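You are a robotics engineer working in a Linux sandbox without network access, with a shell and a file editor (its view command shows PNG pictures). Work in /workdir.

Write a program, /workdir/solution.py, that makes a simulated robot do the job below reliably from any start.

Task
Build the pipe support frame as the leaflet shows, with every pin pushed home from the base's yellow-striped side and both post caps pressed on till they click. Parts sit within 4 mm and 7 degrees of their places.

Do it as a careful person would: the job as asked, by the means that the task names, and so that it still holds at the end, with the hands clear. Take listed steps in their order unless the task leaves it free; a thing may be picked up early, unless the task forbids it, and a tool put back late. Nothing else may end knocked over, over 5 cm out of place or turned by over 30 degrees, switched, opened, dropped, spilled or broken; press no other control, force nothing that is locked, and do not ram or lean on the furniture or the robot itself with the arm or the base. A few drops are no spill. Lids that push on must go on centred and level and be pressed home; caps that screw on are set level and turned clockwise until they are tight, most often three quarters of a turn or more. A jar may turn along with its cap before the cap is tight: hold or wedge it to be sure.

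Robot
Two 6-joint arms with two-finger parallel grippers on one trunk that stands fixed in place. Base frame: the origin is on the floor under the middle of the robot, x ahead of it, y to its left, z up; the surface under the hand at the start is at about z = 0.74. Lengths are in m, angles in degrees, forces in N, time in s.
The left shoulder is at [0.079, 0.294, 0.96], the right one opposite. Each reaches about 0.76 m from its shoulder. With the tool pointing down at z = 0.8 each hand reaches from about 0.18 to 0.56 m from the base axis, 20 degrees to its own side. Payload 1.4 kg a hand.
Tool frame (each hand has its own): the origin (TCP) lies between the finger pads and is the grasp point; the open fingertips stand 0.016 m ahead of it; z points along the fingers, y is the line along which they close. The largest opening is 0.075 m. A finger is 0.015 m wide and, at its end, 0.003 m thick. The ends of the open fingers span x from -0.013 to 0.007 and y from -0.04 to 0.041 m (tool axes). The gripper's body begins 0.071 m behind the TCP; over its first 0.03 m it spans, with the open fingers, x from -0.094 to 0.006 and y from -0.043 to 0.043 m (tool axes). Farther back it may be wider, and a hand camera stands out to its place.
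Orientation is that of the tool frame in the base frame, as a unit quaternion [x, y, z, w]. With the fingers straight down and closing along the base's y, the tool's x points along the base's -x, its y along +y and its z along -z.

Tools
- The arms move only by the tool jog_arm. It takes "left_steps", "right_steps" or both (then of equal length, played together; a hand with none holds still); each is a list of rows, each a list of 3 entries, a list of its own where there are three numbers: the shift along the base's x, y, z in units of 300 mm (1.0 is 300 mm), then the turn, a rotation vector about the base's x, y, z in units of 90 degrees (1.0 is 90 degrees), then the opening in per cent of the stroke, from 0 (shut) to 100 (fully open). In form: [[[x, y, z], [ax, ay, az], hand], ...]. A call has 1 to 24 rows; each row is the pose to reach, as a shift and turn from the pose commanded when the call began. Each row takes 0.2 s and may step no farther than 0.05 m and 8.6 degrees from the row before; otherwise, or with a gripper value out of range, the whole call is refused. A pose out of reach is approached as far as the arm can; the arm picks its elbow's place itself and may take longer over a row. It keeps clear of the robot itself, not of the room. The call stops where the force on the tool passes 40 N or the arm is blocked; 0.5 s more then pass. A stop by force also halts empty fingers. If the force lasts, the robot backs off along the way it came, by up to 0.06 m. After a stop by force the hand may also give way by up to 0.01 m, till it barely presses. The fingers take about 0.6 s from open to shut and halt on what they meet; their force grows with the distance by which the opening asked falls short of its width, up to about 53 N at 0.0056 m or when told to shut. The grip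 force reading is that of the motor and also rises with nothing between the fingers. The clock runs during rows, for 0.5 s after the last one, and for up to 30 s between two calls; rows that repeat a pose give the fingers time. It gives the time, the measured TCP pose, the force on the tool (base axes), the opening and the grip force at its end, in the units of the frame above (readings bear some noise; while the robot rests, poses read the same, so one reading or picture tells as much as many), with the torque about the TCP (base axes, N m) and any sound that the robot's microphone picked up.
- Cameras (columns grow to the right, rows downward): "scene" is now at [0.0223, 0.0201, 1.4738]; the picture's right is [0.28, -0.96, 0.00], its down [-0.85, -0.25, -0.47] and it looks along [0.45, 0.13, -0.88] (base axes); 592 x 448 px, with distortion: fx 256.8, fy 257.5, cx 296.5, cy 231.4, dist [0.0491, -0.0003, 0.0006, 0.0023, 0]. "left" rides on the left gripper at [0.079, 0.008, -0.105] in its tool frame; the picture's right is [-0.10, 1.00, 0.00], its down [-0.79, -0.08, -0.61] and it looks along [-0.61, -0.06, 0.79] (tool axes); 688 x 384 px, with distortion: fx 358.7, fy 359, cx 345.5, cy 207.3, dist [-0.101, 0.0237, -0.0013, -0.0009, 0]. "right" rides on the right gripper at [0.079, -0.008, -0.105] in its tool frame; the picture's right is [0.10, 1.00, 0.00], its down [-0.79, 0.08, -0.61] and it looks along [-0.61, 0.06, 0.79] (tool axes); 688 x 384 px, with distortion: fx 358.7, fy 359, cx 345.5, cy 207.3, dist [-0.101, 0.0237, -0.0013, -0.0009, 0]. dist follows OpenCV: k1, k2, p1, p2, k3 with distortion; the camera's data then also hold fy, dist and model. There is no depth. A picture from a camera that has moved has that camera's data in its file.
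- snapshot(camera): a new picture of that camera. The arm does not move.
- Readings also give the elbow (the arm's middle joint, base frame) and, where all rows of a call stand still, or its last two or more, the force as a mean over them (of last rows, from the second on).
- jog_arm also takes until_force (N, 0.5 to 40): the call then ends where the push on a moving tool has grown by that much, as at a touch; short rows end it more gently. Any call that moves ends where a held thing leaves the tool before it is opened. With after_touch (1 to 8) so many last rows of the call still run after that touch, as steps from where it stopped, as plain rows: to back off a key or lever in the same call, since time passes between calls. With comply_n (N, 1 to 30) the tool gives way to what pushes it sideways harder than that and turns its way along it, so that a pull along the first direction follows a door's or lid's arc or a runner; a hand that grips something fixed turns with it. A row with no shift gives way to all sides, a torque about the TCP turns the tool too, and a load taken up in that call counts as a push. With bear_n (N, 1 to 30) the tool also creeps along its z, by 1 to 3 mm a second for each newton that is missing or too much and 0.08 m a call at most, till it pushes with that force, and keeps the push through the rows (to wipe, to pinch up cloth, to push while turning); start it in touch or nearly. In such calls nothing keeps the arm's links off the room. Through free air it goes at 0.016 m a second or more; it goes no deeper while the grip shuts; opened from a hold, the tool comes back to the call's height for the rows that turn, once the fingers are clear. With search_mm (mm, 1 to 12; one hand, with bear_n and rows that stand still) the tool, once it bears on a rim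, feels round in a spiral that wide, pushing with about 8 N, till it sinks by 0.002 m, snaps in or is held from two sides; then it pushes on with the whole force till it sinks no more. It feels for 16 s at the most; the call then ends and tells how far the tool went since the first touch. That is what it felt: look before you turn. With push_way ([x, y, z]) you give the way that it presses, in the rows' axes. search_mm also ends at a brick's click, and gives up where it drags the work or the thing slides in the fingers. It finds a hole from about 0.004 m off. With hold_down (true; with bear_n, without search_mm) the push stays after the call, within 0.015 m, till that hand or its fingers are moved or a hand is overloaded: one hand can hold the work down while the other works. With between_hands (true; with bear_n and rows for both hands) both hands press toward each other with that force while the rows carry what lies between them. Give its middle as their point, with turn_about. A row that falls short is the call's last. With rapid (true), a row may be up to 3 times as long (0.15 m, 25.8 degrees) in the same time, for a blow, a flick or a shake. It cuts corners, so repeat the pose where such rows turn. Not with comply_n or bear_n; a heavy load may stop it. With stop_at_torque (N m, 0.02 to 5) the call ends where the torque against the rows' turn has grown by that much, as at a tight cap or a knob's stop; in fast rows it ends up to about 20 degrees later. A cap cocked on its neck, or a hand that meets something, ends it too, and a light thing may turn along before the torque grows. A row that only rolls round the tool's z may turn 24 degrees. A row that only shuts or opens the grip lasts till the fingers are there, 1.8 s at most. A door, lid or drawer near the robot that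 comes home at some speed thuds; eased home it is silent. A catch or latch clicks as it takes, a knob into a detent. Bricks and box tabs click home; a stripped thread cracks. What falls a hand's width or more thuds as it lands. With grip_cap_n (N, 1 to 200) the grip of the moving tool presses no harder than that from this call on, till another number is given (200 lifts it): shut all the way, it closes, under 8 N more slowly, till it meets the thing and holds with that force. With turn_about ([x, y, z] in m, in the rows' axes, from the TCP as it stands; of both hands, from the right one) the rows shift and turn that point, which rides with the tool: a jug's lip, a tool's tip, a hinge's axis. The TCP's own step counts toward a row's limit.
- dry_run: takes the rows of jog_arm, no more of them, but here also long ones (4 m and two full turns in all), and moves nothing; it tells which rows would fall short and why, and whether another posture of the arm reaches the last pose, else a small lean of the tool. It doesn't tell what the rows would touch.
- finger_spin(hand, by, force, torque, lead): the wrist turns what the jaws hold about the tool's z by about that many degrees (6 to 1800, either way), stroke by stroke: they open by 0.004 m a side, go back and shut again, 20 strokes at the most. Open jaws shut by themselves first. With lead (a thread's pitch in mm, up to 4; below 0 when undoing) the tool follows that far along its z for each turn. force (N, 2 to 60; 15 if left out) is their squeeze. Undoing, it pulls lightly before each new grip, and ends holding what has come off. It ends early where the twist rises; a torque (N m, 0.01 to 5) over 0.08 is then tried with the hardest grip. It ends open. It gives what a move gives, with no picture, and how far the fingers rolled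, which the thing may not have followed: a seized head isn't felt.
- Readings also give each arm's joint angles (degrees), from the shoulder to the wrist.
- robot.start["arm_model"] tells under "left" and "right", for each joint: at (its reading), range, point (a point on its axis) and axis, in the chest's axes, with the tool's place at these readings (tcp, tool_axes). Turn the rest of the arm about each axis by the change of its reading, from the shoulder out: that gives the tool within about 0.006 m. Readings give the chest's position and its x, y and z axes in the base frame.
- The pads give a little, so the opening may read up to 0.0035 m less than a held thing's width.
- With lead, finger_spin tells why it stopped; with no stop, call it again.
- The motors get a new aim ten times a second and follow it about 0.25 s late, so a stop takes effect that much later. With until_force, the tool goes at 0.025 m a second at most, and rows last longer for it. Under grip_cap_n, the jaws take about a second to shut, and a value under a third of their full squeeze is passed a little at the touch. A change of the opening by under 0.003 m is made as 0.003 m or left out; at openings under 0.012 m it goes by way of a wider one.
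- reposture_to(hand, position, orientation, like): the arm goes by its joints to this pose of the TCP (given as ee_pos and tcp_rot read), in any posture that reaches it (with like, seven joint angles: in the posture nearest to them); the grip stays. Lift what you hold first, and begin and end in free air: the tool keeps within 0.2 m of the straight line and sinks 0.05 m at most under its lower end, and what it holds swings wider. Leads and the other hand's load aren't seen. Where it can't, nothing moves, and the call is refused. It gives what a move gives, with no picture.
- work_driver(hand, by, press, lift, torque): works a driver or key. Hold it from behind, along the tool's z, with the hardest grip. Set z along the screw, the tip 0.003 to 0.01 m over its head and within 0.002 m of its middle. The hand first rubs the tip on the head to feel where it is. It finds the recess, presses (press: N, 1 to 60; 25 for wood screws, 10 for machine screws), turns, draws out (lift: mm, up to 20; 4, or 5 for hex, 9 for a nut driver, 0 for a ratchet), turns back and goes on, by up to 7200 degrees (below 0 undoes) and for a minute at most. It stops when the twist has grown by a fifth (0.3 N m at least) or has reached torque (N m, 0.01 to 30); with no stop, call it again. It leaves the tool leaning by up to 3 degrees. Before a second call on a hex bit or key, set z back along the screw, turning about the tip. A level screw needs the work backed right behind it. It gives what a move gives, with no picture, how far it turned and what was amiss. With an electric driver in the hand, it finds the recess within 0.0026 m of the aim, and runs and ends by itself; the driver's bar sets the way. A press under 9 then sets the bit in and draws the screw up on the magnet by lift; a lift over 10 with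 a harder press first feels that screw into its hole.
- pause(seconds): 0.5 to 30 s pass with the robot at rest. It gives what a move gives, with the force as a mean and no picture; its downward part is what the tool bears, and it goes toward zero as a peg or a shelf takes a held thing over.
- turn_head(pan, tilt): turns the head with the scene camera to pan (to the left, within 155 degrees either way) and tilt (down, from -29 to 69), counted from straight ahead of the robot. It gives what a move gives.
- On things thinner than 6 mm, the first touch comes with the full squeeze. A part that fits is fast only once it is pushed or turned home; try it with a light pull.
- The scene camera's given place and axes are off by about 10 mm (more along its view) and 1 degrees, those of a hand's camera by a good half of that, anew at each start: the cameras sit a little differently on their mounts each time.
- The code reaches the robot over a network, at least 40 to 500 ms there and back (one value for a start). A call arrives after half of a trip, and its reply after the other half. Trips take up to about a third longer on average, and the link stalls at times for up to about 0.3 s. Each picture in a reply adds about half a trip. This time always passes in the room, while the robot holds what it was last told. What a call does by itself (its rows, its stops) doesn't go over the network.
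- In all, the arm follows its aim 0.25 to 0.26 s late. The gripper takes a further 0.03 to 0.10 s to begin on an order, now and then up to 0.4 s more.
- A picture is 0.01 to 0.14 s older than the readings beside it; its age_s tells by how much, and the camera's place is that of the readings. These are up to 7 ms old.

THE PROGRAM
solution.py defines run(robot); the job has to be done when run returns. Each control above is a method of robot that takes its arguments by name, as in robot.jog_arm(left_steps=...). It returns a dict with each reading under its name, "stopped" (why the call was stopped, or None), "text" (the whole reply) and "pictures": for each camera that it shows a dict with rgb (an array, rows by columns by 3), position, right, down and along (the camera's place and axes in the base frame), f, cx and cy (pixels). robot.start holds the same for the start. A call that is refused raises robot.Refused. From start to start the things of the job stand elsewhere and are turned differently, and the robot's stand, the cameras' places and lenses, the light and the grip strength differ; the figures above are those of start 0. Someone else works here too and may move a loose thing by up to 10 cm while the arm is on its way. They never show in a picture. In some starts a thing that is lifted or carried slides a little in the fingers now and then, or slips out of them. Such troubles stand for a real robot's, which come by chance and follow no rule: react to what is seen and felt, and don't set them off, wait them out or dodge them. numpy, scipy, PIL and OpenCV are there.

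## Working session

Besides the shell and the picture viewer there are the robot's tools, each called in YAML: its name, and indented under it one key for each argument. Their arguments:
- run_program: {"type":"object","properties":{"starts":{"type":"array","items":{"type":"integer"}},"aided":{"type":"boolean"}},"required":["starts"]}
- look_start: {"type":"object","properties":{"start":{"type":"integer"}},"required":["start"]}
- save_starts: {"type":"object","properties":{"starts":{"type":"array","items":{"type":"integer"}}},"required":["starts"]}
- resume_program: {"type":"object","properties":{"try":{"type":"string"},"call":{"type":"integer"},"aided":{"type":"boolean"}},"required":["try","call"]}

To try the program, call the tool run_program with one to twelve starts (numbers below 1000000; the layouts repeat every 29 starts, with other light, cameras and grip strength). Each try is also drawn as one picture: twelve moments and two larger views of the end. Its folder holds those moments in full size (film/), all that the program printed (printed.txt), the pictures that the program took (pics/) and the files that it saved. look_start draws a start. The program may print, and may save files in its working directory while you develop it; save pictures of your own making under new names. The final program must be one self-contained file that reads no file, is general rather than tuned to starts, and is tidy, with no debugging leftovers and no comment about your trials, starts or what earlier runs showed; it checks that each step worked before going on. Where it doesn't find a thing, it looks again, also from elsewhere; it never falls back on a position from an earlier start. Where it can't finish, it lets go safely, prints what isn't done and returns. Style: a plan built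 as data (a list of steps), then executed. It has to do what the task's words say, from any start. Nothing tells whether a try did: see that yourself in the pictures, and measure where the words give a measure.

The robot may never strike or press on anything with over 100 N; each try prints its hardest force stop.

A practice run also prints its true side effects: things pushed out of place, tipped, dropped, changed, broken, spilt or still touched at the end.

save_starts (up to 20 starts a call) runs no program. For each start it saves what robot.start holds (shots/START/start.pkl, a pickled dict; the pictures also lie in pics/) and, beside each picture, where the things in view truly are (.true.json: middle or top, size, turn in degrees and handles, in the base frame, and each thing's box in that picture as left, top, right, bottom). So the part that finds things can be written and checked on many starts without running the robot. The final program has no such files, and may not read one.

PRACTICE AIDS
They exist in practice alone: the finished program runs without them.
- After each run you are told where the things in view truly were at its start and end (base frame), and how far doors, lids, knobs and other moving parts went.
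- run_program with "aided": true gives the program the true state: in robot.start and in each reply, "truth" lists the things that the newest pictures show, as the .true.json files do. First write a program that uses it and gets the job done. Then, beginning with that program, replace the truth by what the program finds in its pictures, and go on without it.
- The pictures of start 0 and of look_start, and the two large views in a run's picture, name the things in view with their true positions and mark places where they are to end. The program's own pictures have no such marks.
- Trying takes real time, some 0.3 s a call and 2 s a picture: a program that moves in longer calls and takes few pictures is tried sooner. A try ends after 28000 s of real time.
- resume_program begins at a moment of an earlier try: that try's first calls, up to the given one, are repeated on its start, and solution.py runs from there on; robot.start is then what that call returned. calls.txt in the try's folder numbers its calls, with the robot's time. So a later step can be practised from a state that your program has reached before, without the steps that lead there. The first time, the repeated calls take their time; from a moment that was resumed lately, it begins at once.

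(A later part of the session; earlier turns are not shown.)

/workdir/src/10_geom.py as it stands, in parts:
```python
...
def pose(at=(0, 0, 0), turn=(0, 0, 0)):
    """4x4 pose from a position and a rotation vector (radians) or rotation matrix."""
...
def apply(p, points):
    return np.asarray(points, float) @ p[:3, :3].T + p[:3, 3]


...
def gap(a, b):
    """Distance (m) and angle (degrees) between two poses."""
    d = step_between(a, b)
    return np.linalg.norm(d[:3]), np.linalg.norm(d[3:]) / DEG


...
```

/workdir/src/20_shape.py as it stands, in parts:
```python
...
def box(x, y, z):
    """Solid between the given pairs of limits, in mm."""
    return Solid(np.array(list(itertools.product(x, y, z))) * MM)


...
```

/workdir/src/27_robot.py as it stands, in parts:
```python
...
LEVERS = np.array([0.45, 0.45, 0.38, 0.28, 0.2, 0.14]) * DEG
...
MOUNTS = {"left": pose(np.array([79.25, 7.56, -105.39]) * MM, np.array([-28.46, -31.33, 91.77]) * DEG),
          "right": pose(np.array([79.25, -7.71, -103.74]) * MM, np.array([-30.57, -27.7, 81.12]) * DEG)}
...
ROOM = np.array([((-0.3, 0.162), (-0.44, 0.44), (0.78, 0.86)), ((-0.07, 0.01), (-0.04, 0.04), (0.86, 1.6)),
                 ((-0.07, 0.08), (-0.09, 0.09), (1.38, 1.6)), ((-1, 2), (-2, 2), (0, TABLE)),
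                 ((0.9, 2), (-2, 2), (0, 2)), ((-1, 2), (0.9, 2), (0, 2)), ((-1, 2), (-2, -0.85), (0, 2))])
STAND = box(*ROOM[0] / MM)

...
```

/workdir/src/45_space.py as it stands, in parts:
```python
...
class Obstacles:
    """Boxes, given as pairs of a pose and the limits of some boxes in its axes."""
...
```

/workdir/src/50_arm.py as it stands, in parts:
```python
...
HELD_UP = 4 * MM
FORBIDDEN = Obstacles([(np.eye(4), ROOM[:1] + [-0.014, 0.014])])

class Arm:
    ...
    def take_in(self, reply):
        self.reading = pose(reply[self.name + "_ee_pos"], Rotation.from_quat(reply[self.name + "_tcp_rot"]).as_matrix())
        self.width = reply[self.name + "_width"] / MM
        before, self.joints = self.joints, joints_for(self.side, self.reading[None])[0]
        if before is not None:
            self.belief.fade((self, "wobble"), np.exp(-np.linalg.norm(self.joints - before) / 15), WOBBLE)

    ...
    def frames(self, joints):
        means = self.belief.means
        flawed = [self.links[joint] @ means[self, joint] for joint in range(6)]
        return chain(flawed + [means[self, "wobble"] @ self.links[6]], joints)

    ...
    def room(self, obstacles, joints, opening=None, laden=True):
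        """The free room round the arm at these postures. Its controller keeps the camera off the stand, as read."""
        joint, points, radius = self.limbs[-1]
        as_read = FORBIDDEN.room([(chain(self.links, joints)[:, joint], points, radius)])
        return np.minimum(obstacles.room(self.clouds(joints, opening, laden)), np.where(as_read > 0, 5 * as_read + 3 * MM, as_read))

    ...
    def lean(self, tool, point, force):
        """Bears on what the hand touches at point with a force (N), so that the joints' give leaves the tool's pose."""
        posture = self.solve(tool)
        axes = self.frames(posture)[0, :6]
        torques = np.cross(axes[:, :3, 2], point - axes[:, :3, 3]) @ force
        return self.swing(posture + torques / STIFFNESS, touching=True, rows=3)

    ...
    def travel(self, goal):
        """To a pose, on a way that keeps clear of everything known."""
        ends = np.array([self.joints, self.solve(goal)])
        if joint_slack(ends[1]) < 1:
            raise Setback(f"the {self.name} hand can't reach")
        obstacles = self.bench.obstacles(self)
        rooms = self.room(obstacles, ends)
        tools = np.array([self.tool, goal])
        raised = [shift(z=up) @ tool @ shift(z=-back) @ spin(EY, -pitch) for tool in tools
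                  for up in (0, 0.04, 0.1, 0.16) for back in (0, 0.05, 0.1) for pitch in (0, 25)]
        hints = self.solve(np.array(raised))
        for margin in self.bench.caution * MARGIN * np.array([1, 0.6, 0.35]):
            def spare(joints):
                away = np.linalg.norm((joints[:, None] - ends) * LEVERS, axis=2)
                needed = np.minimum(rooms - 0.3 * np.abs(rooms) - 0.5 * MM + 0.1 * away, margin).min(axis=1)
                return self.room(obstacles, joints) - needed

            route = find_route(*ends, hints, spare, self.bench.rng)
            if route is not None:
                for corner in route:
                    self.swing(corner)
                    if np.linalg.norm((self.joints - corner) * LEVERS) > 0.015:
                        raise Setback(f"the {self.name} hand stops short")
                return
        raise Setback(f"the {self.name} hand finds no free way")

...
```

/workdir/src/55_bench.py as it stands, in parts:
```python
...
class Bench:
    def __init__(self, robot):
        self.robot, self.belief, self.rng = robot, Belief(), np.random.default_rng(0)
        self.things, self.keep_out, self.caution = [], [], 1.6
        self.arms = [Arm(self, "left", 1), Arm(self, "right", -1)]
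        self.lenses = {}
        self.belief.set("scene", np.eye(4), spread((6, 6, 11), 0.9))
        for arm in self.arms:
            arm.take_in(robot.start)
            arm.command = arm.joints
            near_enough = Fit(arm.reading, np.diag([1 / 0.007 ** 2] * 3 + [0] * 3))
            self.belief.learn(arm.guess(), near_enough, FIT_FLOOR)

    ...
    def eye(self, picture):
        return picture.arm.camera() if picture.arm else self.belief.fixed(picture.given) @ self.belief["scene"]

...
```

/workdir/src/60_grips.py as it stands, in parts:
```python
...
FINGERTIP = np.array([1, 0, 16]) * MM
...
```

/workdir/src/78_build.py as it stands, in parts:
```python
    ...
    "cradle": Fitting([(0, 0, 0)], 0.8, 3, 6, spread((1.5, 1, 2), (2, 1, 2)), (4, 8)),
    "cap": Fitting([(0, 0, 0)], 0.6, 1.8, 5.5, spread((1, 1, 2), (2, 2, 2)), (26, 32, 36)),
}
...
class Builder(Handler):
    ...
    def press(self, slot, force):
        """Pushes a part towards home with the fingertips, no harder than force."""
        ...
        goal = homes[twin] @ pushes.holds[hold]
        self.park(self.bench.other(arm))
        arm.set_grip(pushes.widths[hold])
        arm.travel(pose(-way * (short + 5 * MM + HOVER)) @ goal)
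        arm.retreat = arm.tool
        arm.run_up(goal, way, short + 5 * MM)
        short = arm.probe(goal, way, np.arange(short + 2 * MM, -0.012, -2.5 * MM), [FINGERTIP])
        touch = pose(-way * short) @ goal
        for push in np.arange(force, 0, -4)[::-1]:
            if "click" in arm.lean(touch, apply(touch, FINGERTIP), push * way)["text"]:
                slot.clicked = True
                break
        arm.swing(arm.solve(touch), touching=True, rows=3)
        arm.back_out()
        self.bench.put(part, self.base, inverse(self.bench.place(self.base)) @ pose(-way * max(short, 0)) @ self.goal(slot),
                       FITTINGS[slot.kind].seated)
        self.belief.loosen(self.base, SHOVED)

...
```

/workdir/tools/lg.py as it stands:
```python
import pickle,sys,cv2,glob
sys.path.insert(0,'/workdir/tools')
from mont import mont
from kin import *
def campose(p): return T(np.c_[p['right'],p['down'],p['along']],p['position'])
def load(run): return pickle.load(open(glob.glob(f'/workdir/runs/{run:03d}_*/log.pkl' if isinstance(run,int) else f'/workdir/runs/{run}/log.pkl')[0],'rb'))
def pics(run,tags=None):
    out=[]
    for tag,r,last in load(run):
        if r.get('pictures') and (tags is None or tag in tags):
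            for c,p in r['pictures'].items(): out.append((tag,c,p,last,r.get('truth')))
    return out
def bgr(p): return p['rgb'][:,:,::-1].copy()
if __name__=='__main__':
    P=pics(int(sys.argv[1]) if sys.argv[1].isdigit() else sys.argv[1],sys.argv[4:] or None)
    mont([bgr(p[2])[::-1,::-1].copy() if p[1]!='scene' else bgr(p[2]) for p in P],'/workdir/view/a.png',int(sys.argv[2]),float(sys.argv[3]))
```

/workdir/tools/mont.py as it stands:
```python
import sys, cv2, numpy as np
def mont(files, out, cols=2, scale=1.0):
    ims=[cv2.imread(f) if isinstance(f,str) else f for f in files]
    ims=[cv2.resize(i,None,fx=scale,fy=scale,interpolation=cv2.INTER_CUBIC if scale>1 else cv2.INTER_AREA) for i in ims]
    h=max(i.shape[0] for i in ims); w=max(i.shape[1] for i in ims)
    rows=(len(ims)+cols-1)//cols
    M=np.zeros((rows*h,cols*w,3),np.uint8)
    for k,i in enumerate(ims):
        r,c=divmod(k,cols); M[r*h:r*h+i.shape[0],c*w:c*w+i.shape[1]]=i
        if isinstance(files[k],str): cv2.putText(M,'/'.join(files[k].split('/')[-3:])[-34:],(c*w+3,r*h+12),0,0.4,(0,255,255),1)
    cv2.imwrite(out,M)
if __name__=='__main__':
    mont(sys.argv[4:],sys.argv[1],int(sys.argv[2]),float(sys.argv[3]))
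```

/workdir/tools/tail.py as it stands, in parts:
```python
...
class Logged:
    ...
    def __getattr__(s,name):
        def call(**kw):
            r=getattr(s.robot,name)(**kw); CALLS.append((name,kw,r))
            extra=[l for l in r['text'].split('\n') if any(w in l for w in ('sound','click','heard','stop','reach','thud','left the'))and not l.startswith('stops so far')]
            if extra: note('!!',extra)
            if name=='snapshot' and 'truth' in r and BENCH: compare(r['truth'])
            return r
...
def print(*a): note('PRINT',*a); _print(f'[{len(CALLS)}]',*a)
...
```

run_program:
  starts: [42]
  aided: true

```text
start 42: the program ran to its end; ended at 1800 s after 1215 calls; force stops 0; side effects: none; picture: runs/012_start42/film.png
truly, at the start (base frame, m): frame base middle [0.44, 0.103, 0.768], turned -94.0 degrees; frame post middle [0.55, 0.198, 0.835], turned -130.0 degrees; frame pin middle [0.388, 0.432, 0.763], turned -90.0 degrees; frame pin middle [0.388, 0.38, 0.763], turned -90.0 degrees; frame pin middle [0.388, 0.328, 0.763], turned -90.0 degrees; frame crossbar middle [0.281, 0.329, 0.755], turned -85.0 degrees; pipe cradle middle [0.595, 0.472, 0.755], turned 144.0 degrees; frame post middle [0.545, -0.301, 0.835], turned -105.0 degrees; frame pin middle [0.388, -0.168, 0.763], turned -90.0 degrees; frame pin middle [0.388, -0.22, 0.763], turned -90.0 degrees; frame pin middle [0.388, -0.272, 0.763], turned -90.0 degrees; frame crossbar middle [0.27, -0.235, 0.755], turned -96.0 degrees; pipe cradle middle [0.634, -0.29, 0.755], turned 135.0 degrees; post cap middle [0.352, 0.554, 0.751], turned 169.0 degrees; post cap middle [0.529, -0.075, 0.751], turned -96.0 degrees; leaflet middle [0.713, 0.198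, 0.873], turned -87.0 degrees
truly, at the end (base frame, m): frame base middle [0.44, 0.103, 0.768], turned -94.0 degrees; frame post middle [0.447, 0.203, 0.847], turned 176.0 degrees; frame pin middle [0.439, 0.203, 0.886], turned -94.0 degrees; frame pin middle [0.438, 0.203, 0.816], turned -93.0 degrees; frame pin middle [0.434, 0.204, 0.781], turned -96.0 degrees; frame crossbar middle [0.44, 0.104, 0.836], turned -94.0 degrees; pipe cradle middle [0.44, 0.104, 0.854], turned 86.0 degrees; frame post middle [0.432, 0.003, 0.847], turned -94.0 degrees; frame pin middle [0.419, 0.004, 0.781], turned -93.0 degrees; frame pin middle [0.425, 0.004, 0.816], turned -94.0 degrees; frame pin middle [0.424, 0.004, 0.886], turned -93.0 degrees; frame crossbar middle [0.44, 0.103, 0.906], turned -94.0 degrees; pipe cradle middle [0.441, 0.103, 0.924], turned -95.0 degrees; post cap middle [0.447, 0.203, 0.945], turned -94.0 degrees; post cap middle [0.583, -0.074, 0.751], turned 180.0 degrees; lock bolt middle [0.312, 0.644, 0.772], turned -90.0 degrees
[42] calibrate the arms: the right hand stops short
[142] set the base up with its striped side to the robot: the right hand stops short
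[866] fit the cap on the left post: the cap on the left post isn't home
[950] fit the cap on the left post: the cap on the left post isn't home
[1043] fit the cap on the left post: the cap on the left post isn't home
[1130] fit the cap on the left post: the cap on the left post isn't home
[1213] fit the cap on the left post: the cap on the left post isn't home
[1215] Not done: fit the cap on the left post; fit the cap on the right post; check the pin at 30 mm in the left post; check the pin at 30 mm in the right post; check the pin at 65 mm in the left post; check the pin at 65 mm in the right post; check the cradle on the lower crossbar; check the pin at 135 mm in the left post; check the pin at 135 mm in the right post; check the cradle on the upper crossbar; clear the hands
cpu 76 calls 1215
```

```bash
cd /workdir; grep -v "   fit " runs/012_start42/notes.txt | awk -F'[][]' '($2>=36 && $2<=150) || ($2>=745 && $2<=870)' | cut -c1-220
```

```text
[36] travel right [0.404, -0.086, 0.906]
[39] travel right [0.253, 0.103, 0.909]
[41] travel right [0.203, -0.248, 0.909]
[42] !! ["right hand out of reach, approached as far as the arm can: row 16 (row 16: the arm would meet the robot's body; short by 0.016 m and 1.0 degrees)"]
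[42] PRINT calibrate the arms: the right hand stops short
[43] travel right [0.16, -0.5, 1.0]
[46] travel left [0.345, 0.213, 0.942]
[48] travel left [0.375, -0.005, 0.854]
[50] travel left [0.28, 0.485, 0.818]
[56] travel left [0.452, 0.108, 0.909]
[62] travel left [0.317, 0.279, 0.854]
[65] travel left [0.354, 0.227, 0.817]
[68] travel left [0.16, 0.5, 1.0]
[69] travel right [0.365, -0.068, 0.909]
[72] travel right [0.303, 0.108, 0.951]
[74] travel right [0.222, -0.14, 0.909]
[76] travel right [0.498, -0.113, 0.855]
[79] travel right [0.254, -0.4, 0.855]
[85] travel right [0.426, 0.02, 0.89]
[90]   ease -> [0.439, 0.103, 0.74] -95 3.6
[90] take left post cost 0.5 hold 44 [  0.   0. 148.] lean 30 twin 2 cant 0 way 0
[90] travel right [0.16, -0.5, 1.0]
[92] travel left [0.532, 0.176, 0.936]
[106]      truth-belief post [-0.  3.  0.] tilt 1 0.9 yaw -130.0 50.1
[106] set_down post [0.585, 0.175, 0.74]
[106] travel left [0.581, 0.175, 0.912]
[108]      truth-belief post [-1.  1. -3.] tilt 1 0.9 yaw -180.0 0.5
[114]   probe -> short 1.5 side [ 0.3  0.5 -0. ]
[118] take right cap cost 2.2 hold 15 [ 0.  0. 18.] lean 20 twin 2 cant 0 way 0
[118] travel left [0.16, 0.5, 1.0]
[122] travel right [0.527, -0.097, 0.81]
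[141]      truth-belief cap [-1.  2. -1.] tilt 0 0.2 yaw -96.0 83.6
[141] set_down cap [0.585, -0.075, 0.74]
[141] travel right [0.581, -0.075, 0.782]
[142] PRINT set the base up with its striped side to the robot: the right hand stops short
[142] set_down cap [0.585, -0.075, 0.74]
[142] travel right [0.581, -0.075, 0.782]
[144]      truth-belief cap [-4.  0. -2.] tilt 0 0.3 yaw 180.0 -0.1
[751]   probe -> short 0.1 side [ 1.8  0.2 -0. ]
[753] travel right [0.379, 0.085, 0.993]
[755]   inspect -> cradle on the upper crossbar [-0.5  0.7  0.9]
[755] mount ======== cap on the left post
[755] take left cap cost 1.0 hold 11 [ 0.  0. 18.] lean 20 twin 2 cant 0 way 0
[755] travel right [0.16, -0.5, 1.0]
[757] travel left [0.368, 0.546, 0.81]
[768]      truth-belief cap [ 2. -2. -0.] tilt 0 0.6 yaw 168.0 -11.8
[768] travel left [0.446, 0.203, 0.978]
[771]      truth-belief cap [-0.  1.  1.] tilt 1 0.3 yaw -94.0 85.7
[773]      truth-belief cap [0. 1. 1.] tilt 1 0.2 yaw -94.0 86.1
[773]   doubts_at_mouth -> [0.8]
[773] travel right [0.308, 0.13, 1.043]
[776]      truth-belief cap [0. 1. 1.] tilt 1 0.5 yaw -94.0 86.3
[777]      truth-belief cap [0. 1. 1.] tilt 1 0.5 yaw -94.0 86.3
[777]   doubts_at_mouth -> [0.5]
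[788]   probe -> short 0.5 side [-1.6  0.6  0. ]
[788] travel right [0.16, -0.5, 1.0]
[792] travel left [0.419, 0.239, 1.023]
[794]   inspect -> cap on the left post [0.7 1.  2.5]
[795] travel left [0.447, 0.204, 0.989]
[805]   probe -> short 0.4 side [0.2 0.6 0. ]
[806]   lean -> 2 N read [-4.5, 0.3, 1.1] off [-0.2 -0.7 -1.  -0.1 -0.1  0. ]
[807]   lean -> 6 N read [-5.6, 0.0, 2.4] off [ 0.3 -0.9 -0.4  0.2  0.3 -0.2]
[808]   lean -> 10 N read [-3.6, -0.1, 8.8] off [ 1.3 -0.1 -0.1  0.4  0.3 -0.2]
[809]   lean -> 14 N read [-2.3, -0.3, 11.6] off [ 1.7 -0.4  0.7  0.1  0.6 -0.2]
[810]   lean -> 18 N read [1.2, -0.3, 16.8] off [ 2.  -0.2  1.   0.1  0.7 -0.2]
[811] !! ['heard: snap']
[811]   lean -> 22 N read [0.7, -0.4, 18.8] off [ 2.2 -0.4  2.   0.2  0.6 -0.1]
[812]   lean -> 26 N read [0.4, -0.5, 22.3] off [ 2.9 -1.2  3.2  0.2  0.9 -0.1]
[814] travel left [0.418, 0.237, 1.023]
[816]   inspect -> cap on the left post [-0.6  0.8  2.5]
[817] travel left [0.448, 0.207, 0.987]
[826]   probe -> short 1.7 side [-2.2  0.3  0. ]
[827]   lean -> 4 N read [-0.9, 0.1, 1.9] off [ 0.3  0.2  0.  -0.2  0.4  0.1]
[828]   lean -> 8 N read [3.0, 0.1, 9.4] off [-0.5  0.1  0.9 -0.1  0.   0.2]
[829]   lean -> 12 N read [-4.4, 1.1, 8.9] off [-0.3  0.5  1.7 -0.4 -0.2  0.1]
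[830]   lean -> 16 N read [-0.1, 1.1, 14.4] off [-1.3  0.8  1.9 -0.2 -0.2  0.2]
[831]   lean -> 20 N read [-0.9, 0.4, 19.3] off [-2.   0.3  2.5 -0.5 -0.2 -0.1]
[832]   lean -> 24 N read [-0.4, 1.0, 21.0] off [-1.4  1.6  3.5 -0.5 -0.4  0.1]
[833]   lean -> 28 N read [0.8, 0.0, 23.2] off [-2.8  2.2  4.7 -0.7 -0.5  0.1]
[834]   lean -> 32 N read [-1.0, 0.0, 23.9] off [-3.8  2.3  6.8 -1.3 -0.6 -0.1]
[836] travel left [0.416, 0.235, 1.024]
[838]   inspect -> cap on the left post [-0.2  0.9  2.6]
[839] travel left [0.447, 0.204, 0.988]
[853]   probe -> short -0.2 side [-0.4 -0.7 -0. ]
[854]   lean -> 4 N read [5.2, -1.0, 8.1] off [-0.2  1.1 -0.3 -0.2 -0.3  0.2]
[855]   lean -> 8 N read [1.9, 0.2, 8.7] off [-0.8 -0.   0.2 -0.1 -0.2  0.2]
[856]   lean -> 12 N read [2.3, 0.3, 13.9] off [ 0.   1.   0.7 -0.1 -0.1  0.2]
[857]   lean -> 16 N read [1.0, -0.4, 16.3] off [ 0.1  0.7  1.2 -0.2 -0.   0.2]
[858]   lean -> 20 N read [0.0, -0.4, 19.7] off [ 0.5  0.9  1.7 -0.   0.   0.2]
[859]   lean -> 24 N read [-1.6, -0.6, 21.1] off [ 0.9  0.9  2.4 -0.   0.1  0. ]
[860]   lean -> 28 N read [-2.4, 0.3, 22.3] off [2.  0.2 4.1 0.2 0.4 0.1]
[861]   lean -> 32 N read [-0.2, 0.7, 26.7] off [ 2.9  0.3  5.2  0.2  0.7 -0.1]
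[862]   lean -> 36 N read [-3.3, 0.2, 24.9] off [ 3.5  0.5  6.9  0.3  0.9 -0.1]
[864] travel left [0.411, 0.23, 1.022]
[866]   inspect -> cap on the left post [-0.8  0.7  3.1]
[866] PRINT fit the cap on the left post: the cap on the left post isn't home
[867] travel left [0.16, 0.5, 1.0]
[870] mount ======== cap on the left post
[870] travel left [0.425, 0.284, 0.987]
```

```bash
cd /workdir; tail -3 runs/012_start42/calls.txt | cut -c1-200; cat > tools/rl.py <<'E'
import sys,pickle,glob,numpy as np
sys.path.insert(0,'/workdir/tools')
from dev import *
np.set_printoptions(precision=1,suppress=True,linewidth=200)
def load(run):
    d=glob.glob(f'/workdir/runs/{int(run):03d}_*')[0] if '_' not in str(run) else '/workdir/runs/'+run
    return pickle.load(open(d+'/log.pkl','rb'))
def rd(r,n): return pose(r[n+'_ee_pos'],Rotation.from_quat(r[n+'_tcp_rot']).as_matrix())
E
cat > /tmp/a.py <<'E'
from rl import *
L=load(12); C=L['calls']
for i in (40,41,42,140,141,142):
    n,k,r=C[i]; print(i+1,n,[ (a,len(b)) for a,b in k.items() if 'steps' in a], r['right_ee_pos'], np.array(r['right_joint angles']), r['right_wrist_force'], r['time_s'])
print(C[41][2]['text'][:1500])
k=C[141][1]['right_steps']; print(np.array([np.r_[np.array(a)*300,np.array(b)*90,c] for a,b,c in k]))
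E
export OMP_NUM_THREADS=1 PYTHONPATH=/workdir/tools; python /tmp/a.py; cat tools/dev.py
```

```text
1213 1793.2 s snapshot
1214 1795.2 s jog_arm
1215 1799.4 s jog_arm
import glob,sys,os
sys.path.insert(0,'/workdir/tools')
import lg, kin
from mont import mont
for _f in sorted(glob.glob('/workdir/src/[0-8]*.py')): exec(compile(open(_f).read(),_f,'exec'))
np.set_printoptions(precision=2,suppress=True,linewidth=170)
def tpose(t):
    z={'frame pin':t['centre'][2]}.get(t['name'],t['foot_top_z'][0])
    return pose((*t['centre'][:2],z),EZ*t['yaw']*DEG)
def draw(pic,items,scale=3,crop=True,pad=25,size=None,flip=True):
    im=cv2.resize(pic.rgb[:,:,::-1],None,fx=scale,fy=scale,interpolation=cv2.INTER_CUBIC)
    im=(255*(im/255.)**0.8).astype(np.uint8); allp=[]
    for k,(shape,place) in enumerate(items):
        o=Outline(pic,shape,place); allp.append(o.pixels)
        for p in o.pixels: cv2.circle(im,tuple(int(round(v)) for v in ((p+.5)*scale-.5)*8),8 if scale>=2 else 4,[(0,255,0),(255,0,255),(0,255,255),(255,255,0)][k%4],-1,cv2.LINE_AA,3)
    A=np.vstack(allp) if allp else []
    if crop and len(A):
        lo=np.maximum(A.min(0)-pad,0)*scale; hi=(A.max(0)+pad)*scale
        im=im[int(lo[1]):int(hi[1]),int(lo[0]):int(hi[0])]
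    if size: 
        s=min(size[0]/im.shape[1],size[1]/im.shape[0]); im=cv2.resize(im,None,fx=s,fy=s,interpolation=cv2.INTER_AREA)
    return im[::-1,::-1].copy() if flip else im
def mmdeg(s): return np.r_[s[:3]/MM,s[3:]/DEG]Traceback (most recent call last):
  File "/tmp/a.py", line 1, in <module>
    from rl import *
  File "/workdir/tools/rl.py", line 3, in <module>
    from dev import *
  File "/workdir/tools/dev.py", line 3, in <module>
    import lg, kin
  File "/workdir/tools/lg.py", line 1, in <module>
    import pickle,sys,cv2,glob
ModuleNotFoundError: No module named 'cv2'
```

```bash
cd /workdir; cat > /tmp/a.py <<'E'
from rl import *
L=load(12); C=L['calls']
for i in (39,41,42,139,141,142):
    n,k,r=C[i]
    if n=='jog_arm': print(i+1,n,[ (a,len(b)) for a,b in k.items() if 'steps' in a], r['right_ee_pos'], np.array(r['right_joint angles']), r['right_wrist_force'], r['time_s'])
print(C[41][2]['text'][:1500])
k=C[141][1]['right_steps']; print(np.array([np.r_[np.array(a)*300,np.array(b)*90,c] for a,b,c in k]))
print(C[141][2]['text'][:1000])
E
tools/py /tmp/a.py
```

```text
40 jog_arm [('right_steps', 15)] [0.2465, 0.1133, 0.9134] [ 70.6  33.2   0.   77.1  57.8 117.2  72.6] [-1.4, -5.7, -1.7] 80.4
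42 jog_arm [('right_steps', 17)] [0.2198, -0.2194, 0.9363] [ 31.3 -41.7   0.  143.4  49.5 101.5  26.5] [-0.2, 1.5, 1.7] 85.4
43 jog_arm [('right_steps', 7)] [0.1888, -0.2194, 0.9879] [ 39.  -45.5   0.  132.2  66.  104.6  33.4] [0.4, -0.6, -1.3] 87.6
140 jog_arm [('right_steps', 7)] [0.5268, -0.0932, 0.8421] [ 21.8  52.2   0.   60.1  55.   70.9 -60.2] [0.8, 0.5, -1.8] 269.6
142 jog_arm [('right_steps', 14)] [0.5813, -0.0676, 0.7899] [24.  68.7  0.  41.2 47.7 95.8 22.7] [-7.3, -2.7, 0.4] 273.9
143 jog_arm [('right_steps', 1)] [0.5803, -0.068, 0.7849] [24.2 70.2  0.  39.3 49.2 96.4 23.3] [8.7, 4.4, -1.9] 275.1
time_s: 85.4
left_ee_pos: [0.152, 0.498, 1.0033]
left_tcp_rot: [-0.464, 0.88, 0.07, 0.066]
left_wrist_force: [0.0, -0.1, 1.9]
left_ft_torque: [-0.05, -0.02, 0.03]
left_width: 0.0749
left_gripper_force: 0.1
left_joint angles: [-62.0, -12.0, 0.0, 109.1, 72.0, 92.3, -6.6]
left_elbow: [0.0439, 0.2689, 1.2181]
right_ee_pos: [0.2198, -0.2194, 0.9363]
right_tcp_rot: [-0.016, 0.964, 0.035, 0.264]
right_wrist_force: [-0.2, 1.5, 1.7]
right_ft_torque: [-0.04, 0.0, -0.04]
right_width: 0.0749
right_gripper_force: 0.0
right_joint angles: [31.3, -41.7, 0.0, 143.4, 49.5, 101.5, 26.5]
right_elbow: [-0.0732, -0.3812, 1.157]
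right hand out of reach, approached as far as the arm can: row 16 (row 16: the arm would meet the robot's body; short by 0.016 m and 1.0 degrees)
right joints allow a turn about the tool's z of: [90.0, 0.0]
chest position: [0.0, -0.0, 0.96]
chest axes: [[1.0, 0.0, 0.0], [0.0, 1.0, 0.0], [0.0, 0.0, 1.0]]
head pan, tilt: [0.1, 57.9]
[[  3.   -0.5  -4.   -0.9   1.   -5.8   0. ]
 [  6.   -0.5  -7.9  -1.6   1.8 -11.6   0. ]
 [  9.1  -0.1 -11.8  -2.1   2.5 -17.4   0. ]
 [ 12.2   0.8 -15.7  -2.5   3.1 -23.4   0. ]
 [ 15.4   2.  -19.5  -2.8   3.6 -29.3   0. ]
 [ 18.8   3.6 -23.4  -2.8   4.  -35.3   0. ]
 [ 22.4   5.6 -27.3  -2.7   4.3 -41.3   0. ]
 [ 26.2   7.9 -31.3  -2.3   4.5 -47.3   0. ]
 [ 30.3  10.5 -35.2  -1.8   4.6 -53.4   0. ]
 [ 34.6  13.3 -39.1  -1.    4.6 -59.4   0. ]
 [ 39.3  16.2 -43.   -0.1   4.6 -65.4   0. ]
 [ 44.3  19.3 -46.9   1.1   4.5 -71.4   0. ]
 [ 49.7  22.5 -50.7   2.6   4.4 -77.4   0. ]
 [ 55.4  25.6 -54.4   4.3   4.2 -83.4   0. ]]
time_s: 273.9
left_ee_pos: [0.1531, 0.5016, 1.0039]
left_tcp_rot: [-0.462, 0.881, 0.071, 0.072]
left_wrist_force: [-0.4, 1.3, 0.8]
left_ft_torque: [-0.02, 0.01, -0.02]
left_width: 0.0749
left_gripper_force: 0.0
left_joint angles: [-62.3, -11.7, 0.0, 108.8, 71.4, 92.0, -7.1]
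left_elbow: [0.044, 0.2701, 1.219]
right_ee_pos: [0.5813, -0.0676, 0.7899]
right_tcp_rot: [-0.001, 0.98, 0.031, 0.197]
right_wrist_force: [-7.3, -2.7, 0.4]
right_ft_torque: [0.01, 0.05, 0.06]
right_width: 0.035
right_gripper_force: 55.3
right_joint angles: [24.0, 68.7, 0.0, 41.2, 47.7, 95.8, 22.7]
right_elbow: [0.3032, -0.1921, 1.056]
right joints allow a turn about the tool's z of: [90.0, -140.0]
chest position: [0.0, -0.0, 0.96]
chest axes: [[1.0, 0.0, 0.0], [0.0, 1.0, 0.0], [0.0, 0.0, 1.0]]
head pan, tilt: [0.1, 57.9]
```

```bash
cd /workdir; cat > /tmp/a.py <<'E'
from rl import *
np.set_printoptions(precision=3)
L=load(12); C=L['calls']
r=C[41][2]; P=rd(r,'right'); print((P@MOUNTS['right'])[:3,3])
J=np.array([[r[a+'_joint angles'] for a in('left','right')] for n,k,r in C if 'left_joint angles' in r]).reshape(-1,7)
print(J.min(0),J.max(0))
for i,(n,k,r) in enumerate(C):
    if 'heard' in r['text']: print(i+1,[l for l in r['text'].split('\n') if 'heard' in l], [x for x in r if 'hear' in x or 'sound' in x])
E
tools/py /tmp/a.py;  grep -v "   fit " runs/012_start42/notes.txt | awk -F'[][]' '($2>=150 && $2<=755)' | grep -v "travel\|truth-bel" | cut -c1-150
```

```text
[ 0.099 -0.236  0.984]
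[ -66.2  -45.5    0.    28.2  -67.    28.9 -112.9] [ 70.6  73.    0.  164.2  84.5 135.9 113.3]
811 ['heard: snap'] ['heard']
[151]   probe -> short -0.6 side [-0.4 -0.8  0. ]
[162]   ease -> [0.439, 0.103, 0.74] -95 3.6
[162] mount ======== left post
[162] take left post cost 0.5 hold 43 [  0.   0. 148.] lean 20 twin 2 cant 0 way 0
[187]   doubts_at_mouth -> [0.4]
[205]   probe -> short 0.2 side [ 0.3  0.3 -0. ]
[210]   inspect -> left post [1.  0.8 0.6]
[210] mount ======== right post
[210] take right post cost 0.5 hold 43 [  0.   0. 148.] lean 20 twin 1 cant 0 way 0
[229]   doubts_at_mouth -> [0.4]
[255]   probe -> short 0.5 side [-0.7  0.6  0. ]
[259]   inspect -> right post [0.7 0.1 0.6]
[259] mount ======== pin at 30 mm in the left post
[259] take left pin cost 2.5 hold 21 [-34.    0.    7.5] lean 25 twin 0 cant 0 way 0
[279]   doubts_at_mouth -> [0.43]
[302]   probe -> short -1.4 side [-0.  -0.3 -0.6]
[306]   inspect -> pin at 30 mm in the left post [0.6 0.2 2.3]
[306] mount ======== pin at 30 mm in the right post
[306] take left pin cost 2.5 hold 21 [-34.    0.    7.5] lean 25 twin 0 cant 0 way 0
[330]   doubts_at_mouth -> [0.44]
[348]   probe -> short -2.6 side [-0.  -0.2 -0.1]
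[353]   inspect -> pin at 30 mm in the right post [0.8 0.5 2. ]
[353] mount ======== pin at 65 mm in the left post
[353] take left pin cost 2.6 hold 13 [-36.   0.   5.] lean 30 twin 0 cant 0 way 0
[372]   doubts_at_mouth -> [0.43]
[398]   probe -> short -2.3 side [-0.  -0.5 -1.3]
[402]   inspect -> pin at 65 mm in the left post [-0.4  0.3  1.4]
[402] mount ======== pin at 65 mm in the right post
[402] take right pin cost 3.1 hold 21 [-34.    0.    7.5] lean 25 twin 0 cant 0 way 0
[423]   doubts_at_mouth -> [0.42]
[442]   probe -> short -2.0 side [-0.  -0.3 -0.2]
[446]   inspect -> pin at 65 mm in the right post [0.2 0.5 2.4]
[446] mount ======== lower crossbar
[446] take left bar cost 1.9 hold 14 [-40.   0.  18.] lean 16 twin 1 cant 0 way 0
[466]   doubts_at_mouth -> [0.42 0.68]
[497]   probe -> short 2.3 side [-0.6 -0.5  0. ]
[502]   inspect -> lower crossbar [-0.   0.9  1.3]
[502] mount ======== cradle on the lower crossbar
[502] take left cradle cost 3.5 hold 43 [ 0.  0. 27.] lean 20 twin 1 cant 0 way 1
[525]   doubts_at_mouth -> [0.32]
[543]   probe -> short -1.6 side [ 0.1 -0.1 -0. ]
[547]   inspect -> cradle on the lower crossbar [-0.8  1.   0.9]
[547] mount ======== pin at 135 mm in the left post
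[547] take left pin cost 2.7 hold 13 [-36.   0.   5.] lean 30 twin 0 cant 0 way 0
[567]   doubts_at_mouth -> [0.41]
[589]   probe -> short -2.1 side [-0.1 -1.1 -0.7]
[593]   inspect -> pin at 135 mm in the left post [1.8 0.3 2.5]
[607]   probe -> short -2.0 side [0.2 2.4 0.4]
[608]   lean -> 4 N read [-2.2, 0.5, -1.4] off [-1.3 -0.9 -0.4  0.   0.2  0.4]
[614]   inspect -> pin at 135 mm in the left post [0.7 0.4 3. ]
[614] mount ======== pin at 135 mm in the right post
[614] take right pin cost 2.7 hold 21 [-34.    0.    7.5] lean 25 twin 0 cant 0 way 0
[635]   doubts_at_mouth -> [0.41]
[657]   probe -> short -2.7 side [0.  0.1 0.8]
[661]   inspect -> pin at 135 mm in the right post [0.7 0.7 1.7]
[661] mount ======== upper crossbar
[661] take left bar cost 1.4 hold 41 [-15.   0.  18.] lean 24 twin 0 cant 0 way 0
[690]   doubts_at_mouth -> [1.03 0.96]
[708]   probe -> short 0.6 side [-1.  -0.3  0. ]
[712]   inspect -> upper crossbar [-0.5  0.5  1.3]
[712] mount ======== cradle on the upper crossbar
[712] take right cradle cost 1.0 hold 17 [ 0.  0. 20.] lean 40 twin 1 cant 0 way 0
[734]   doubts_at_mouth -> [0.52]
[751]   probe -> short 0.1 side [ 1.8  0.2 -0. ]
[755]   inspect -> cradle on the upper crossbar [-0.5  0.7  0.9]
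[755] mount ======== cap on the left post
[755] take left cap cost 1.0 hold 11 [ 0.  0. 18.] lean 20 twin 2 cant 0 way 0
```

```bash
cd /workdir; python3 - <<'E'
import re
def sub(f,a,b,n=1):
    s=open(f).read(); assert s.count(a)>=1,(f,a); open(f,'w').write(s.replace(a,b) if n==0 else s.replace(a,b,n))
sub('src/50_arm.py','FORBIDDEN = Obstacles([(np.eye(4), ROOM[:1] + [-0.014, 0.014])])',
 'FORBIDDEN = Obstacles([(np.eye(4), np.vstack([ROOM[:1], SHOULDERS]) + [-0.014, 0.014])])')
sub('src/27_robot.py','STAND = box(','SHOULDERS = np.array([((0, 0.13), (y - 0.055, y + 0.055), (0.86, 1.04)) for y in (-0.3, 0.3)])\nSTAND = box(')
sub('src/50_arm.py','if np.linalg.norm((self.joints - corner) * LEVERS) > 0.015:','if gap(self.tool, self.frames(corner)[0, 6])[0] > 0.015:')
sub('src/50_arm.py','keeps the camera off the stand, as read','keeps the camera off the robot, as read')
sub('src/55_bench.py','self.things, self.keep_out, self.caution = [], [], 1.6','self.things, self.keep_out, self.caution, self.clicks = [], [], 1.6, 0')
sub('src/55_bench.py','''            for arm in self.arms:
                arm.take_in(reply)
            for arm, piece''','''            self.clicks += any(sound in str(reply.get("heard")) for sound in ("snap", "click"))
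            for arm in self.arms:
                arm.take_in(reply)
            for arm, piece''')
sub('src/78_build.py','''        for push in np.arange(force, 0, -4)[::-1]:
            if "click" in arm.lean(touch, apply(touch, FINGERTIP), push * way)["text"]:
                slot.clicked = True
                break
''','''        clicks = self.bench.clicks
        try:
            for push in np.arange(4, 1.8 * force, 4):
                felt = -np.dot(arm.lean(touch, apply(touch, FINGERTIP), push * way)[arm.name + "_wrist_force"], way)
                if self.bench.clicks > clicks or min(push, felt) >= force:
                    break
        finally:
            slot.clicked |= self.bench.clicks > clicks
''')
sub('src/78_build.py','(26, 32, 36)','(30, 34, 36)')
E
cat > /tmp/pins.py <<'E'
_sec=Builder.secure
def secure(self,slot):
    _sec(self,slot)
    if slot.kind=='pin' and not slot.led_by and not getattr(slot,'x',0): slot.x=1; self.press(slot,12); _sec(self,slot)
Builder.secure=secure
E
sed -i "s/'sound','click','heard'/'heard'/" tools/tail.py; tools/build.sh tools/tail.py tools/aided.py /tmp/pins.py; cat > tools/ed.py <<'E'
def sub(f,a,b,n=1):
    f='/workdir/'+f; s=open(f).read(); assert s.count(a)>=1,(f,a); open(f,'w').write(s.replace(a,b) if n==0 else s.replace(a,b,n))
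E
```

```text
(no output)
```

run_program:
  starts: [29,30,33]
  aided: true

```text
start 29: the program ran to its end; ended at 432 s after 348 calls; force stops 0; side effects: none; picture: runs/013_start29/film.png
truly, at the start (base frame, m): frame base middle [0.395, 0.111, 0.768], turned -85.0 degrees; frame post middle [0.61, 0.325, 0.835], turned -10.0 degrees; frame pin middle [0.338, 0.432, 0.763], turned -90.0 degrees; frame pin middle [0.338, 0.38, 0.763], turned -90.0 degrees; frame pin middle [0.338, 0.328, 0.763], turned -90.0 degrees; frame crossbar middle [0.22, 0.391, 0.755], turned -92.0 degrees; pipe cradle middle [0.5, 0.008, 0.755], turned -98.0 degrees; frame post middle [0.277, 0.049, 0.835], turned -22.0 degrees; frame pin middle [0.338, -0.168, 0.763], turned -90.0 degrees; frame pin middle [0.338, -0.22, 0.763], turned -90.0 degrees; frame pin middle [0.338, -0.272, 0.763], turned -90.0 degrees; frame crossbar middle [0.192, -0.169, 0.755], turned -87.0 degrees; pipe cradle middle [0.494, -0.285, 0.755], turned 135.0 degrees; post cap middle [0.512, 0.415, 0.751], turned 144.0 degrees; post cap middle [0.291, -0.072, 0.751], turned 92.0 degrees; leaflet middle [0.689, 0.051, 0.873], turned -99.0 degrees
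truly, at the end (base frame, m): frame base middle [0.395, 0.111, 0.768], turned -85.0 degrees; frame post middle [0.402, 0.011, 0.847], turned -85.0 degrees; frame pin middle [0.375, 0.21, 0.782], turned -78.0 degrees; frame pin middle [0.338, 0.38, 0.763], turned -90.0 degrees; frame pin middle [0.338, 0.328, 0.763], turned -90.0 degrees; frame crossbar middle [0.22, 0.391, 0.755], turned -92.0 degrees; pipe cradle middle [0.561, 0.001, 0.755], turned -90.0 degrees; frame post middle [0.387, 0.211, 0.847], turned 4.0 degrees; frame crossbar middle [0.192, -0.169, 0.755], turned -87.0 degrees; pipe cradle middle [0.494, -0.285, 0.755], turned 135.0 degrees; post cap middle [0.512, 0.415, 0.751], turned 144.0 degrees; post cap middle [0.559, -0.075, 0.751], turned 179.0 degrees; lock bolt middle [0.262, 0.644, 0.772], turned -90.0 degrees; lock bolt middle [0.328, 0.644, 0.772], turned -90.0 degrees; lock bolt middle [0.262, 0.696, 0.772], turned -90.0 degrees; lock bolt middle [0.328, 0.696, 0.772], turned -90.0 degrees
[348] fit the pin at 30 mm in the left post: the right hand finds no free way
[348] fit the pin at 30 mm in the left post: the right hand finds no free way
[348] fit the pin at 30 mm in the left post: the right hand finds no free way
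[348] fit the pin at 30 mm in the left post: the right hand finds no free way
[348] fit the pin at 30 mm in the left post: the right hand finds no free way
[348] let go: the right hand finds no free way
[348] let go: the right hand finds no free way
[348] let go: the right hand finds no free way
[348] Not done: fit the pin at 30 mm in the left post; fit the pin at 30 mm in the right post; fit the pin at 65 mm in the left post; fit the pin at 65 mm in the right post; fit the lower crossbar; fit the cradle on the lower crossbar; fit the pin at 135 mm in the left post; fit the pin at 135 mm in the right post; fit the upper crossbar; fit the cradle on the upper crossbar; fit the cap on the left post; fit the cap on the right post; check the pin at 30 mm in the left post; check the pin at 30 mm in the right post; check the pin at 65 mm in the left post; check the pin at 65 mm in the right post; check the cradle on the lower crossbar; check the pin at 135 mm in the left post; check the pin at 135 mm in the right post; check the cradle on the upper crossbar; clear the hands
cpu 39 calls 348

start 30: the program ran to its end; ended at 1884 s after 1143 calls; force stops 0; side effects: none; picture: runs/013_start30/film.png
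truly, at the start (base frame, m): frame base middle [0.417, -0.109, 0.768], turned -158.0 degrees; frame post middle [0.427, 0.079, 0.835], turned 35.0 degrees; frame pin middle [0.388, 0.282, 0.763], turned -90.0 degrees; frame pin middle [0.388, 0.23, 0.763], turned -90.0 degrees; frame pin middle [0.388, 0.178, 0.763], turned -90.0 degrees; frame crossbar middle [0.282, 0.24, 0.755], turned -98.0 degrees; pipe cradle middle [0.538, 0.371, 0.755], turned -119.0 degrees; frame post middle [0.614, -0.355, 0.835], turned 147.0 degrees; frame pin middle [0.388, -0.318, 0.763], turned -90.0 degrees; frame pin middle [0.388, -0.37, 0.763], turned -90.0 degrees; frame pin middle [0.388, -0.422, 0.763], turned -90.0 degrees; frame crossbar middle [0.272, -0.376, 0.755], turned -90.0 degrees; pipe cradle middle [0.538, -0.418, 0.755], turned 120.0 degrees; post cap middle [0.332, 0.037, 0.751], turned 132.0 degrees; post cap middle [0.61, -0.42, 0.751], turned 115.0 degrees; lock bolt middle [0.312, 0.494, 0.772], turned -90.0 degrees
truly, at the end (base frame, m): frame base middle [0.442, -0.103, 0.768], turned -84.0 degrees; frame post middle [0.432, -0.004, 0.847], turned 5.0 degrees; frame pin middle [0.425, -0.005, 0.886], turned -85.0 degrees; frame pin middle [0.425, -0.005, 0.816], turned -87.0 degrees; frame pin middle [0.42, -0.006, 0.782], turned -87.0 degrees; frame crossbar middle [0.443, -0.104, 0.906], turned -84.0 degrees; pipe cradle middle [0.443, -0.104, 0.924], turned 96.0 degrees; frame post middle [0.452, -0.203, 0.847], turned -174.0 degrees; frame pin middle [0.439, -0.204, 0.781], turned -75.0 degrees; frame pin middle [0.445, -0.203, 0.816], turned -84.0 degrees; frame pin middle [0.445, -0.203, 0.886], turned -85.0 degrees; frame crossbar middle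 [0.443, -0.104, 0.836], turned 96.0 degrees; pipe cradle middle [0.444, -0.104, 0.854], turned 95.0 degrees; post cap middle [0.432, -0.004, 0.945], turned 5.0 degrees; post cap middle [0.452, -0.203, 0.945], turned 96.0 degrees; lock bolt middle [0.312, 0.494, 0.772], turned -90.0 degrees
[449] fit the pin at 65 mm in the left post: the left hand finds no free way
[975] fit the cap on the left post: the right hand finds no free way
[1058] fit the cap on the right post: the right hand can't reach
[1143] The frame is built.
cpu 89 calls 1143

start 33: the program ran to its end; ended at 1442 s after 1084 calls; force stops 0; side effects: none; picture: runs/013_start33/film.png
truly, at the start (base frame, m): frame base middle [0.453, 0.024, 0.768], turned -125.0 degrees; frame post middle [0.426, 0.203, 0.835], turned 171.0 degrees; frame pin middle [0.388, 0.382, 0.763], turned -90.0 degrees; frame pin middle [0.388, 0.33, 0.763], turned -90.0 degrees; frame pin middle [0.388, 0.278, 0.763], turned -90.0 degrees; frame crossbar middle [0.257, 0.221, 0.755], turned -85.0 degrees; pipe cradle middle [0.586, 0.355, 0.755], turned -30.0 degrees; frame post middle [0.472, -0.158, 0.835], turned 65.0 degrees; frame pin middle [0.388, -0.218, 0.763], turned -90.0 degrees; frame pin middle [0.388, -0.27, 0.763], turned -90.0 degrees; frame pin middle [0.388, -0.322, 0.763], turned -90.0 degrees; frame crossbar middle [0.251, -0.204, 0.755], turned -97.0 degrees; pipe cradle middle [0.469, -0.4, 0.755], turned -113.0 degrees; post cap middle [0.508, 0.359, 0.751], turned -25.0 degrees; post cap middle [0.308, -0.374, 0.751], turned -152.0 degrees; leaflet middle [0.703, 0.069, 0.873], turned -88.0 degrees
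truly, at the end (base frame, m): frame base middle [0.45, 0.058, 0.768], turned -97.0 degrees; frame post middle [0.463, 0.157, 0.847], turned -97.0 degrees; frame pin middle [0.429, -0.04, 0.886], turned -98.0 degrees; frame pin middle [0.45, 0.158, 0.782], turned -99.0 degrees; frame pin middle [0.455, 0.158, 0.816], turned -97.0 degrees; frame crossbar middle [0.45, 0.058, 0.836], turned -98.0 degrees; pipe cradle middle [0.45, 0.058, 0.854], turned -97.0 degrees; frame post middle [0.436, -0.041, 0.847], turned 82.0 degrees; frame pin middle [0.424, -0.039, 0.782], turned -95.0 degrees; frame pin middle [0.429, -0.04, 0.816], turned -97.0 degrees; frame pin middle [0.456, 0.159, 0.886], turned -97.0 degrees; frame crossbar middle [0.45, 0.058, 0.906], turned -98.0 degrees; pipe cradle middle [0.451, 0.058, 0.924], turned 82.0 degrees; post cap middle [0.463, 0.157, 0.945], turned -7.0 degrees; post cap middle [0.436, -0.041, 0.945], turned -98.0 degrees; lock bolt middle [0.312, 0.594, 0.772], turned -90.0 degrees
[443] fit the pin at 65 mm in the right post: the right hand finds no free way
[476] fit the pin at 65 mm in the right post: the right hand finds no free way
[544] fit the lower crossbar: a bar isn't where it was
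[657] fit the pin at 135 mm in the left post: the right hand finds no free way
[739] fit the pin at 135 mm in the right post: the left hand finds no free way
[1084] The frame is built.
cpu 79 calls 1084
```

```bash
cd /workdir; cat > tools/n <<'E'
#!/bin/bash
# tools/n RUNDIR from to [all]
if [ -z "$4" ]; then grep -v "   fit " /workdir/runs/$1/notes.txt; else cat /workdir/runs/$1/notes.txt; fi | awk -F'[][]' -v a=$2 -v b=$3 '($2>=a && $2<=b)' | cut -c1-170
E
chmod +x tools/n; tools/n 013_start29 290 348 | head -40; grep -h "inspect -> pin at 30\|lean" runs/013_start30/notes.txt | head -30
```

```text
[305]      truth-belief pin [1. 3. 1.] tilt 95 95.5 yaw -177.0 -176.1
[305] travel right [0.286, 0.191, 0.788]
[310]      truth-belief pin [3. 0. 2.] tilt 88 90.1 yaw -80.0 -85.5
[312]      truth-belief pin [-1.  2.  1.] tilt 88 90.0 yaw -80.0 -84.9
[312]   doubts_at_mouth -> [1.39]
[312] travel left [0.301, 0.248, 0.858]
[316]      truth-belief pin [1. 2. 1.] tilt 88 90.1 yaw -80.0 -85.0
[317]      truth-belief pin [1. 2. 1.] tilt 88 90.1 yaw -80.0 -85.0
[317]   doubts_at_mouth -> [0.49]
[344]   probe -> short -1.0 side [-0.   0.2  1.6]
[344] travel left [0.16, 0.5, 1.0]
[348] travel right [0.338, 0.133, 0.838]
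[348] PRINT fit the pin at 30 mm in the left post: the right hand finds no free way
[348] travel right [0.16, -0.5, 1.0]
[348] PRINT fit the pin at 30 mm in the left post: the right hand finds no free way
[348] travel right [0.16, -0.5, 1.0]
[348] PRINT fit the pin at 30 mm in the left post: the right hand finds no free way
[348] travel right [0.16, -0.5, 1.0]
[348] PRINT fit the pin at 30 mm in the left post: the right hand finds no free way
[348] travel right [0.16, -0.5, 1.0]
[348] PRINT fit the pin at 30 mm in the left post: the right hand finds no free way
[348] travel right [0.16, -0.5, 1.0]
[348] PRINT let go: the right hand finds no free way
[348] travel right [0.16, -0.5, 1.0]
[348] PRINT let go: the right hand finds no free way
[348] travel right [0.16, -0.5, 1.0]
[348] PRINT let go: the right hand finds no free way
[348] PRINT Not done: fit the pin at 30 mm in the left post; fit the pin at 30 mm in the right post; fit the pin at 65 mm in the left post; fit the pin at 65 mm in the ri
[58] take left post cost 0.5 hold 15 [  0.   0. 168.] lean 20 twin 3 cant 0 way 0
[86] take left cap cost 0.7 hold 13 [ 0.  0. 18.] lean 0 twin 1 cant 0 way 0
[139] take right post cost 0.5 hold 15 [  0.   0. 168.] lean 20 twin 1 cant 0 way 0
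[189] take right post cost 0.5 hold 38 [  0.   0. 148.] lean 30 twin 1 cant 0 way 0
[251] take left pin cost 2.4 hold 12 [-36.   0.   5.] lean 25 twin 0 cant 0 way 0
[339]   inspect -> pin at 30 mm in the left post [0.6 0.5 3.4]
[353]   lean -> 4 N read [-6.8, 0.4, 2.1] off [-1.  -2.7 -0.5  0.1  0.2 -0.4]
[354]   lean -> 8 N read [-8.0, -2.4, 0.9] off [-2.1 -1.6  0.1  0.   0.1 -0.4]
[355]   lean -> 12 N read [-11.0, -1.9, 3.6] off [-2.9 -1.1  0.4 -0.3 -0.  -0.4]
[356]   lean -> 16 N read [-16.4, 1.0, 4.2] off [-3.2 -1.   1.1 -0.3 -0.  -0.4]
[363]   inspect -> pin at 30 mm in the left post [0.3 0.3 3.6]
[363] take right pin cost 2.6 hold 20 [-34.    0.    7.5] lean 20 twin 0 cant 0 way 0
[404]   inspect -> pin at 30 mm in the right post [0.2 0.5 1.8]
[425]   lean -> 4 N read [-4.1, 1.6, 0.2] off [-2.   1.8  0.  -0.3 -0.2  0.4]
[426]   lean -> 8 N read [-2.5, 0.6, 3.6] off [-11.    6.1   1.9  -1.3  -1.8   2.5]
[427]   lean -> 12 N read [0.3, 1.1, -2.9] off [-18.6   4.4   3.2  -0.8  -3.    4.6]
[428]   lean -> 16 N read [0.1, -0.9, -4.1] off [-23.7   4.4   4.1  -0.8  -3.7   6.1]
[429]   lean -> 20 N read [-0.1, -1.3, -0.8] off [-30.4   4.8   5.5  -1.   -4.9   7.6]
[436]   inspect -> pin at 30 mm in the right post [0.3 0.4 4.1]
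[436] take left pin cost 2.6 hold 22 [-34.    0.    7.5] lean 30 twin 0 cant 0 way 0
[468] take left pin cost 2.4 hold 22 [-34.    0.    7.5] lean 30 twin 0 cant 0 way 0
[558] take right pin cost 2.7 hold 13 [-36.   0.   5.] lean 30 twin 0 cant 0 way 0
[634] take right bar cost 1.9 hold 14 [-40.   0.  18.] lean 16 twin 1 cant 0 way 0
[688] take right cradle cost 2.3 hold 41 [ 0.  0. 27.] lean 0 twin 1 cant 0 way 0
[736] take left pin cost 2.9 hold 21 [-34.    0.    7.5] lean 25 twin 0 cant 0 way 0
[784] take right pin cost 2.7 hold 13 [-36.   0.   5.] lean 30 twin 0 cant 0 way 0
[849]   lean -> 4 N read [-2.6, -0.9, -1.7] off [ 0.5 -0.4  0.8  0.1  0.5  0. ]
[855] take right bar cost 1.4 hold 41 [-15.   0.  18.] lean 24 twin 1 cant 0 way 0
[897] take left cradle cost 1.0 hold 17 [ 0.  0. 20.] lean 40 twin 1 cant 0 way 0
[973] take right cap cost 1.2 hold 11 [ 0.  0. 18.] lean 20 twin 2 cant 0 way 1
```

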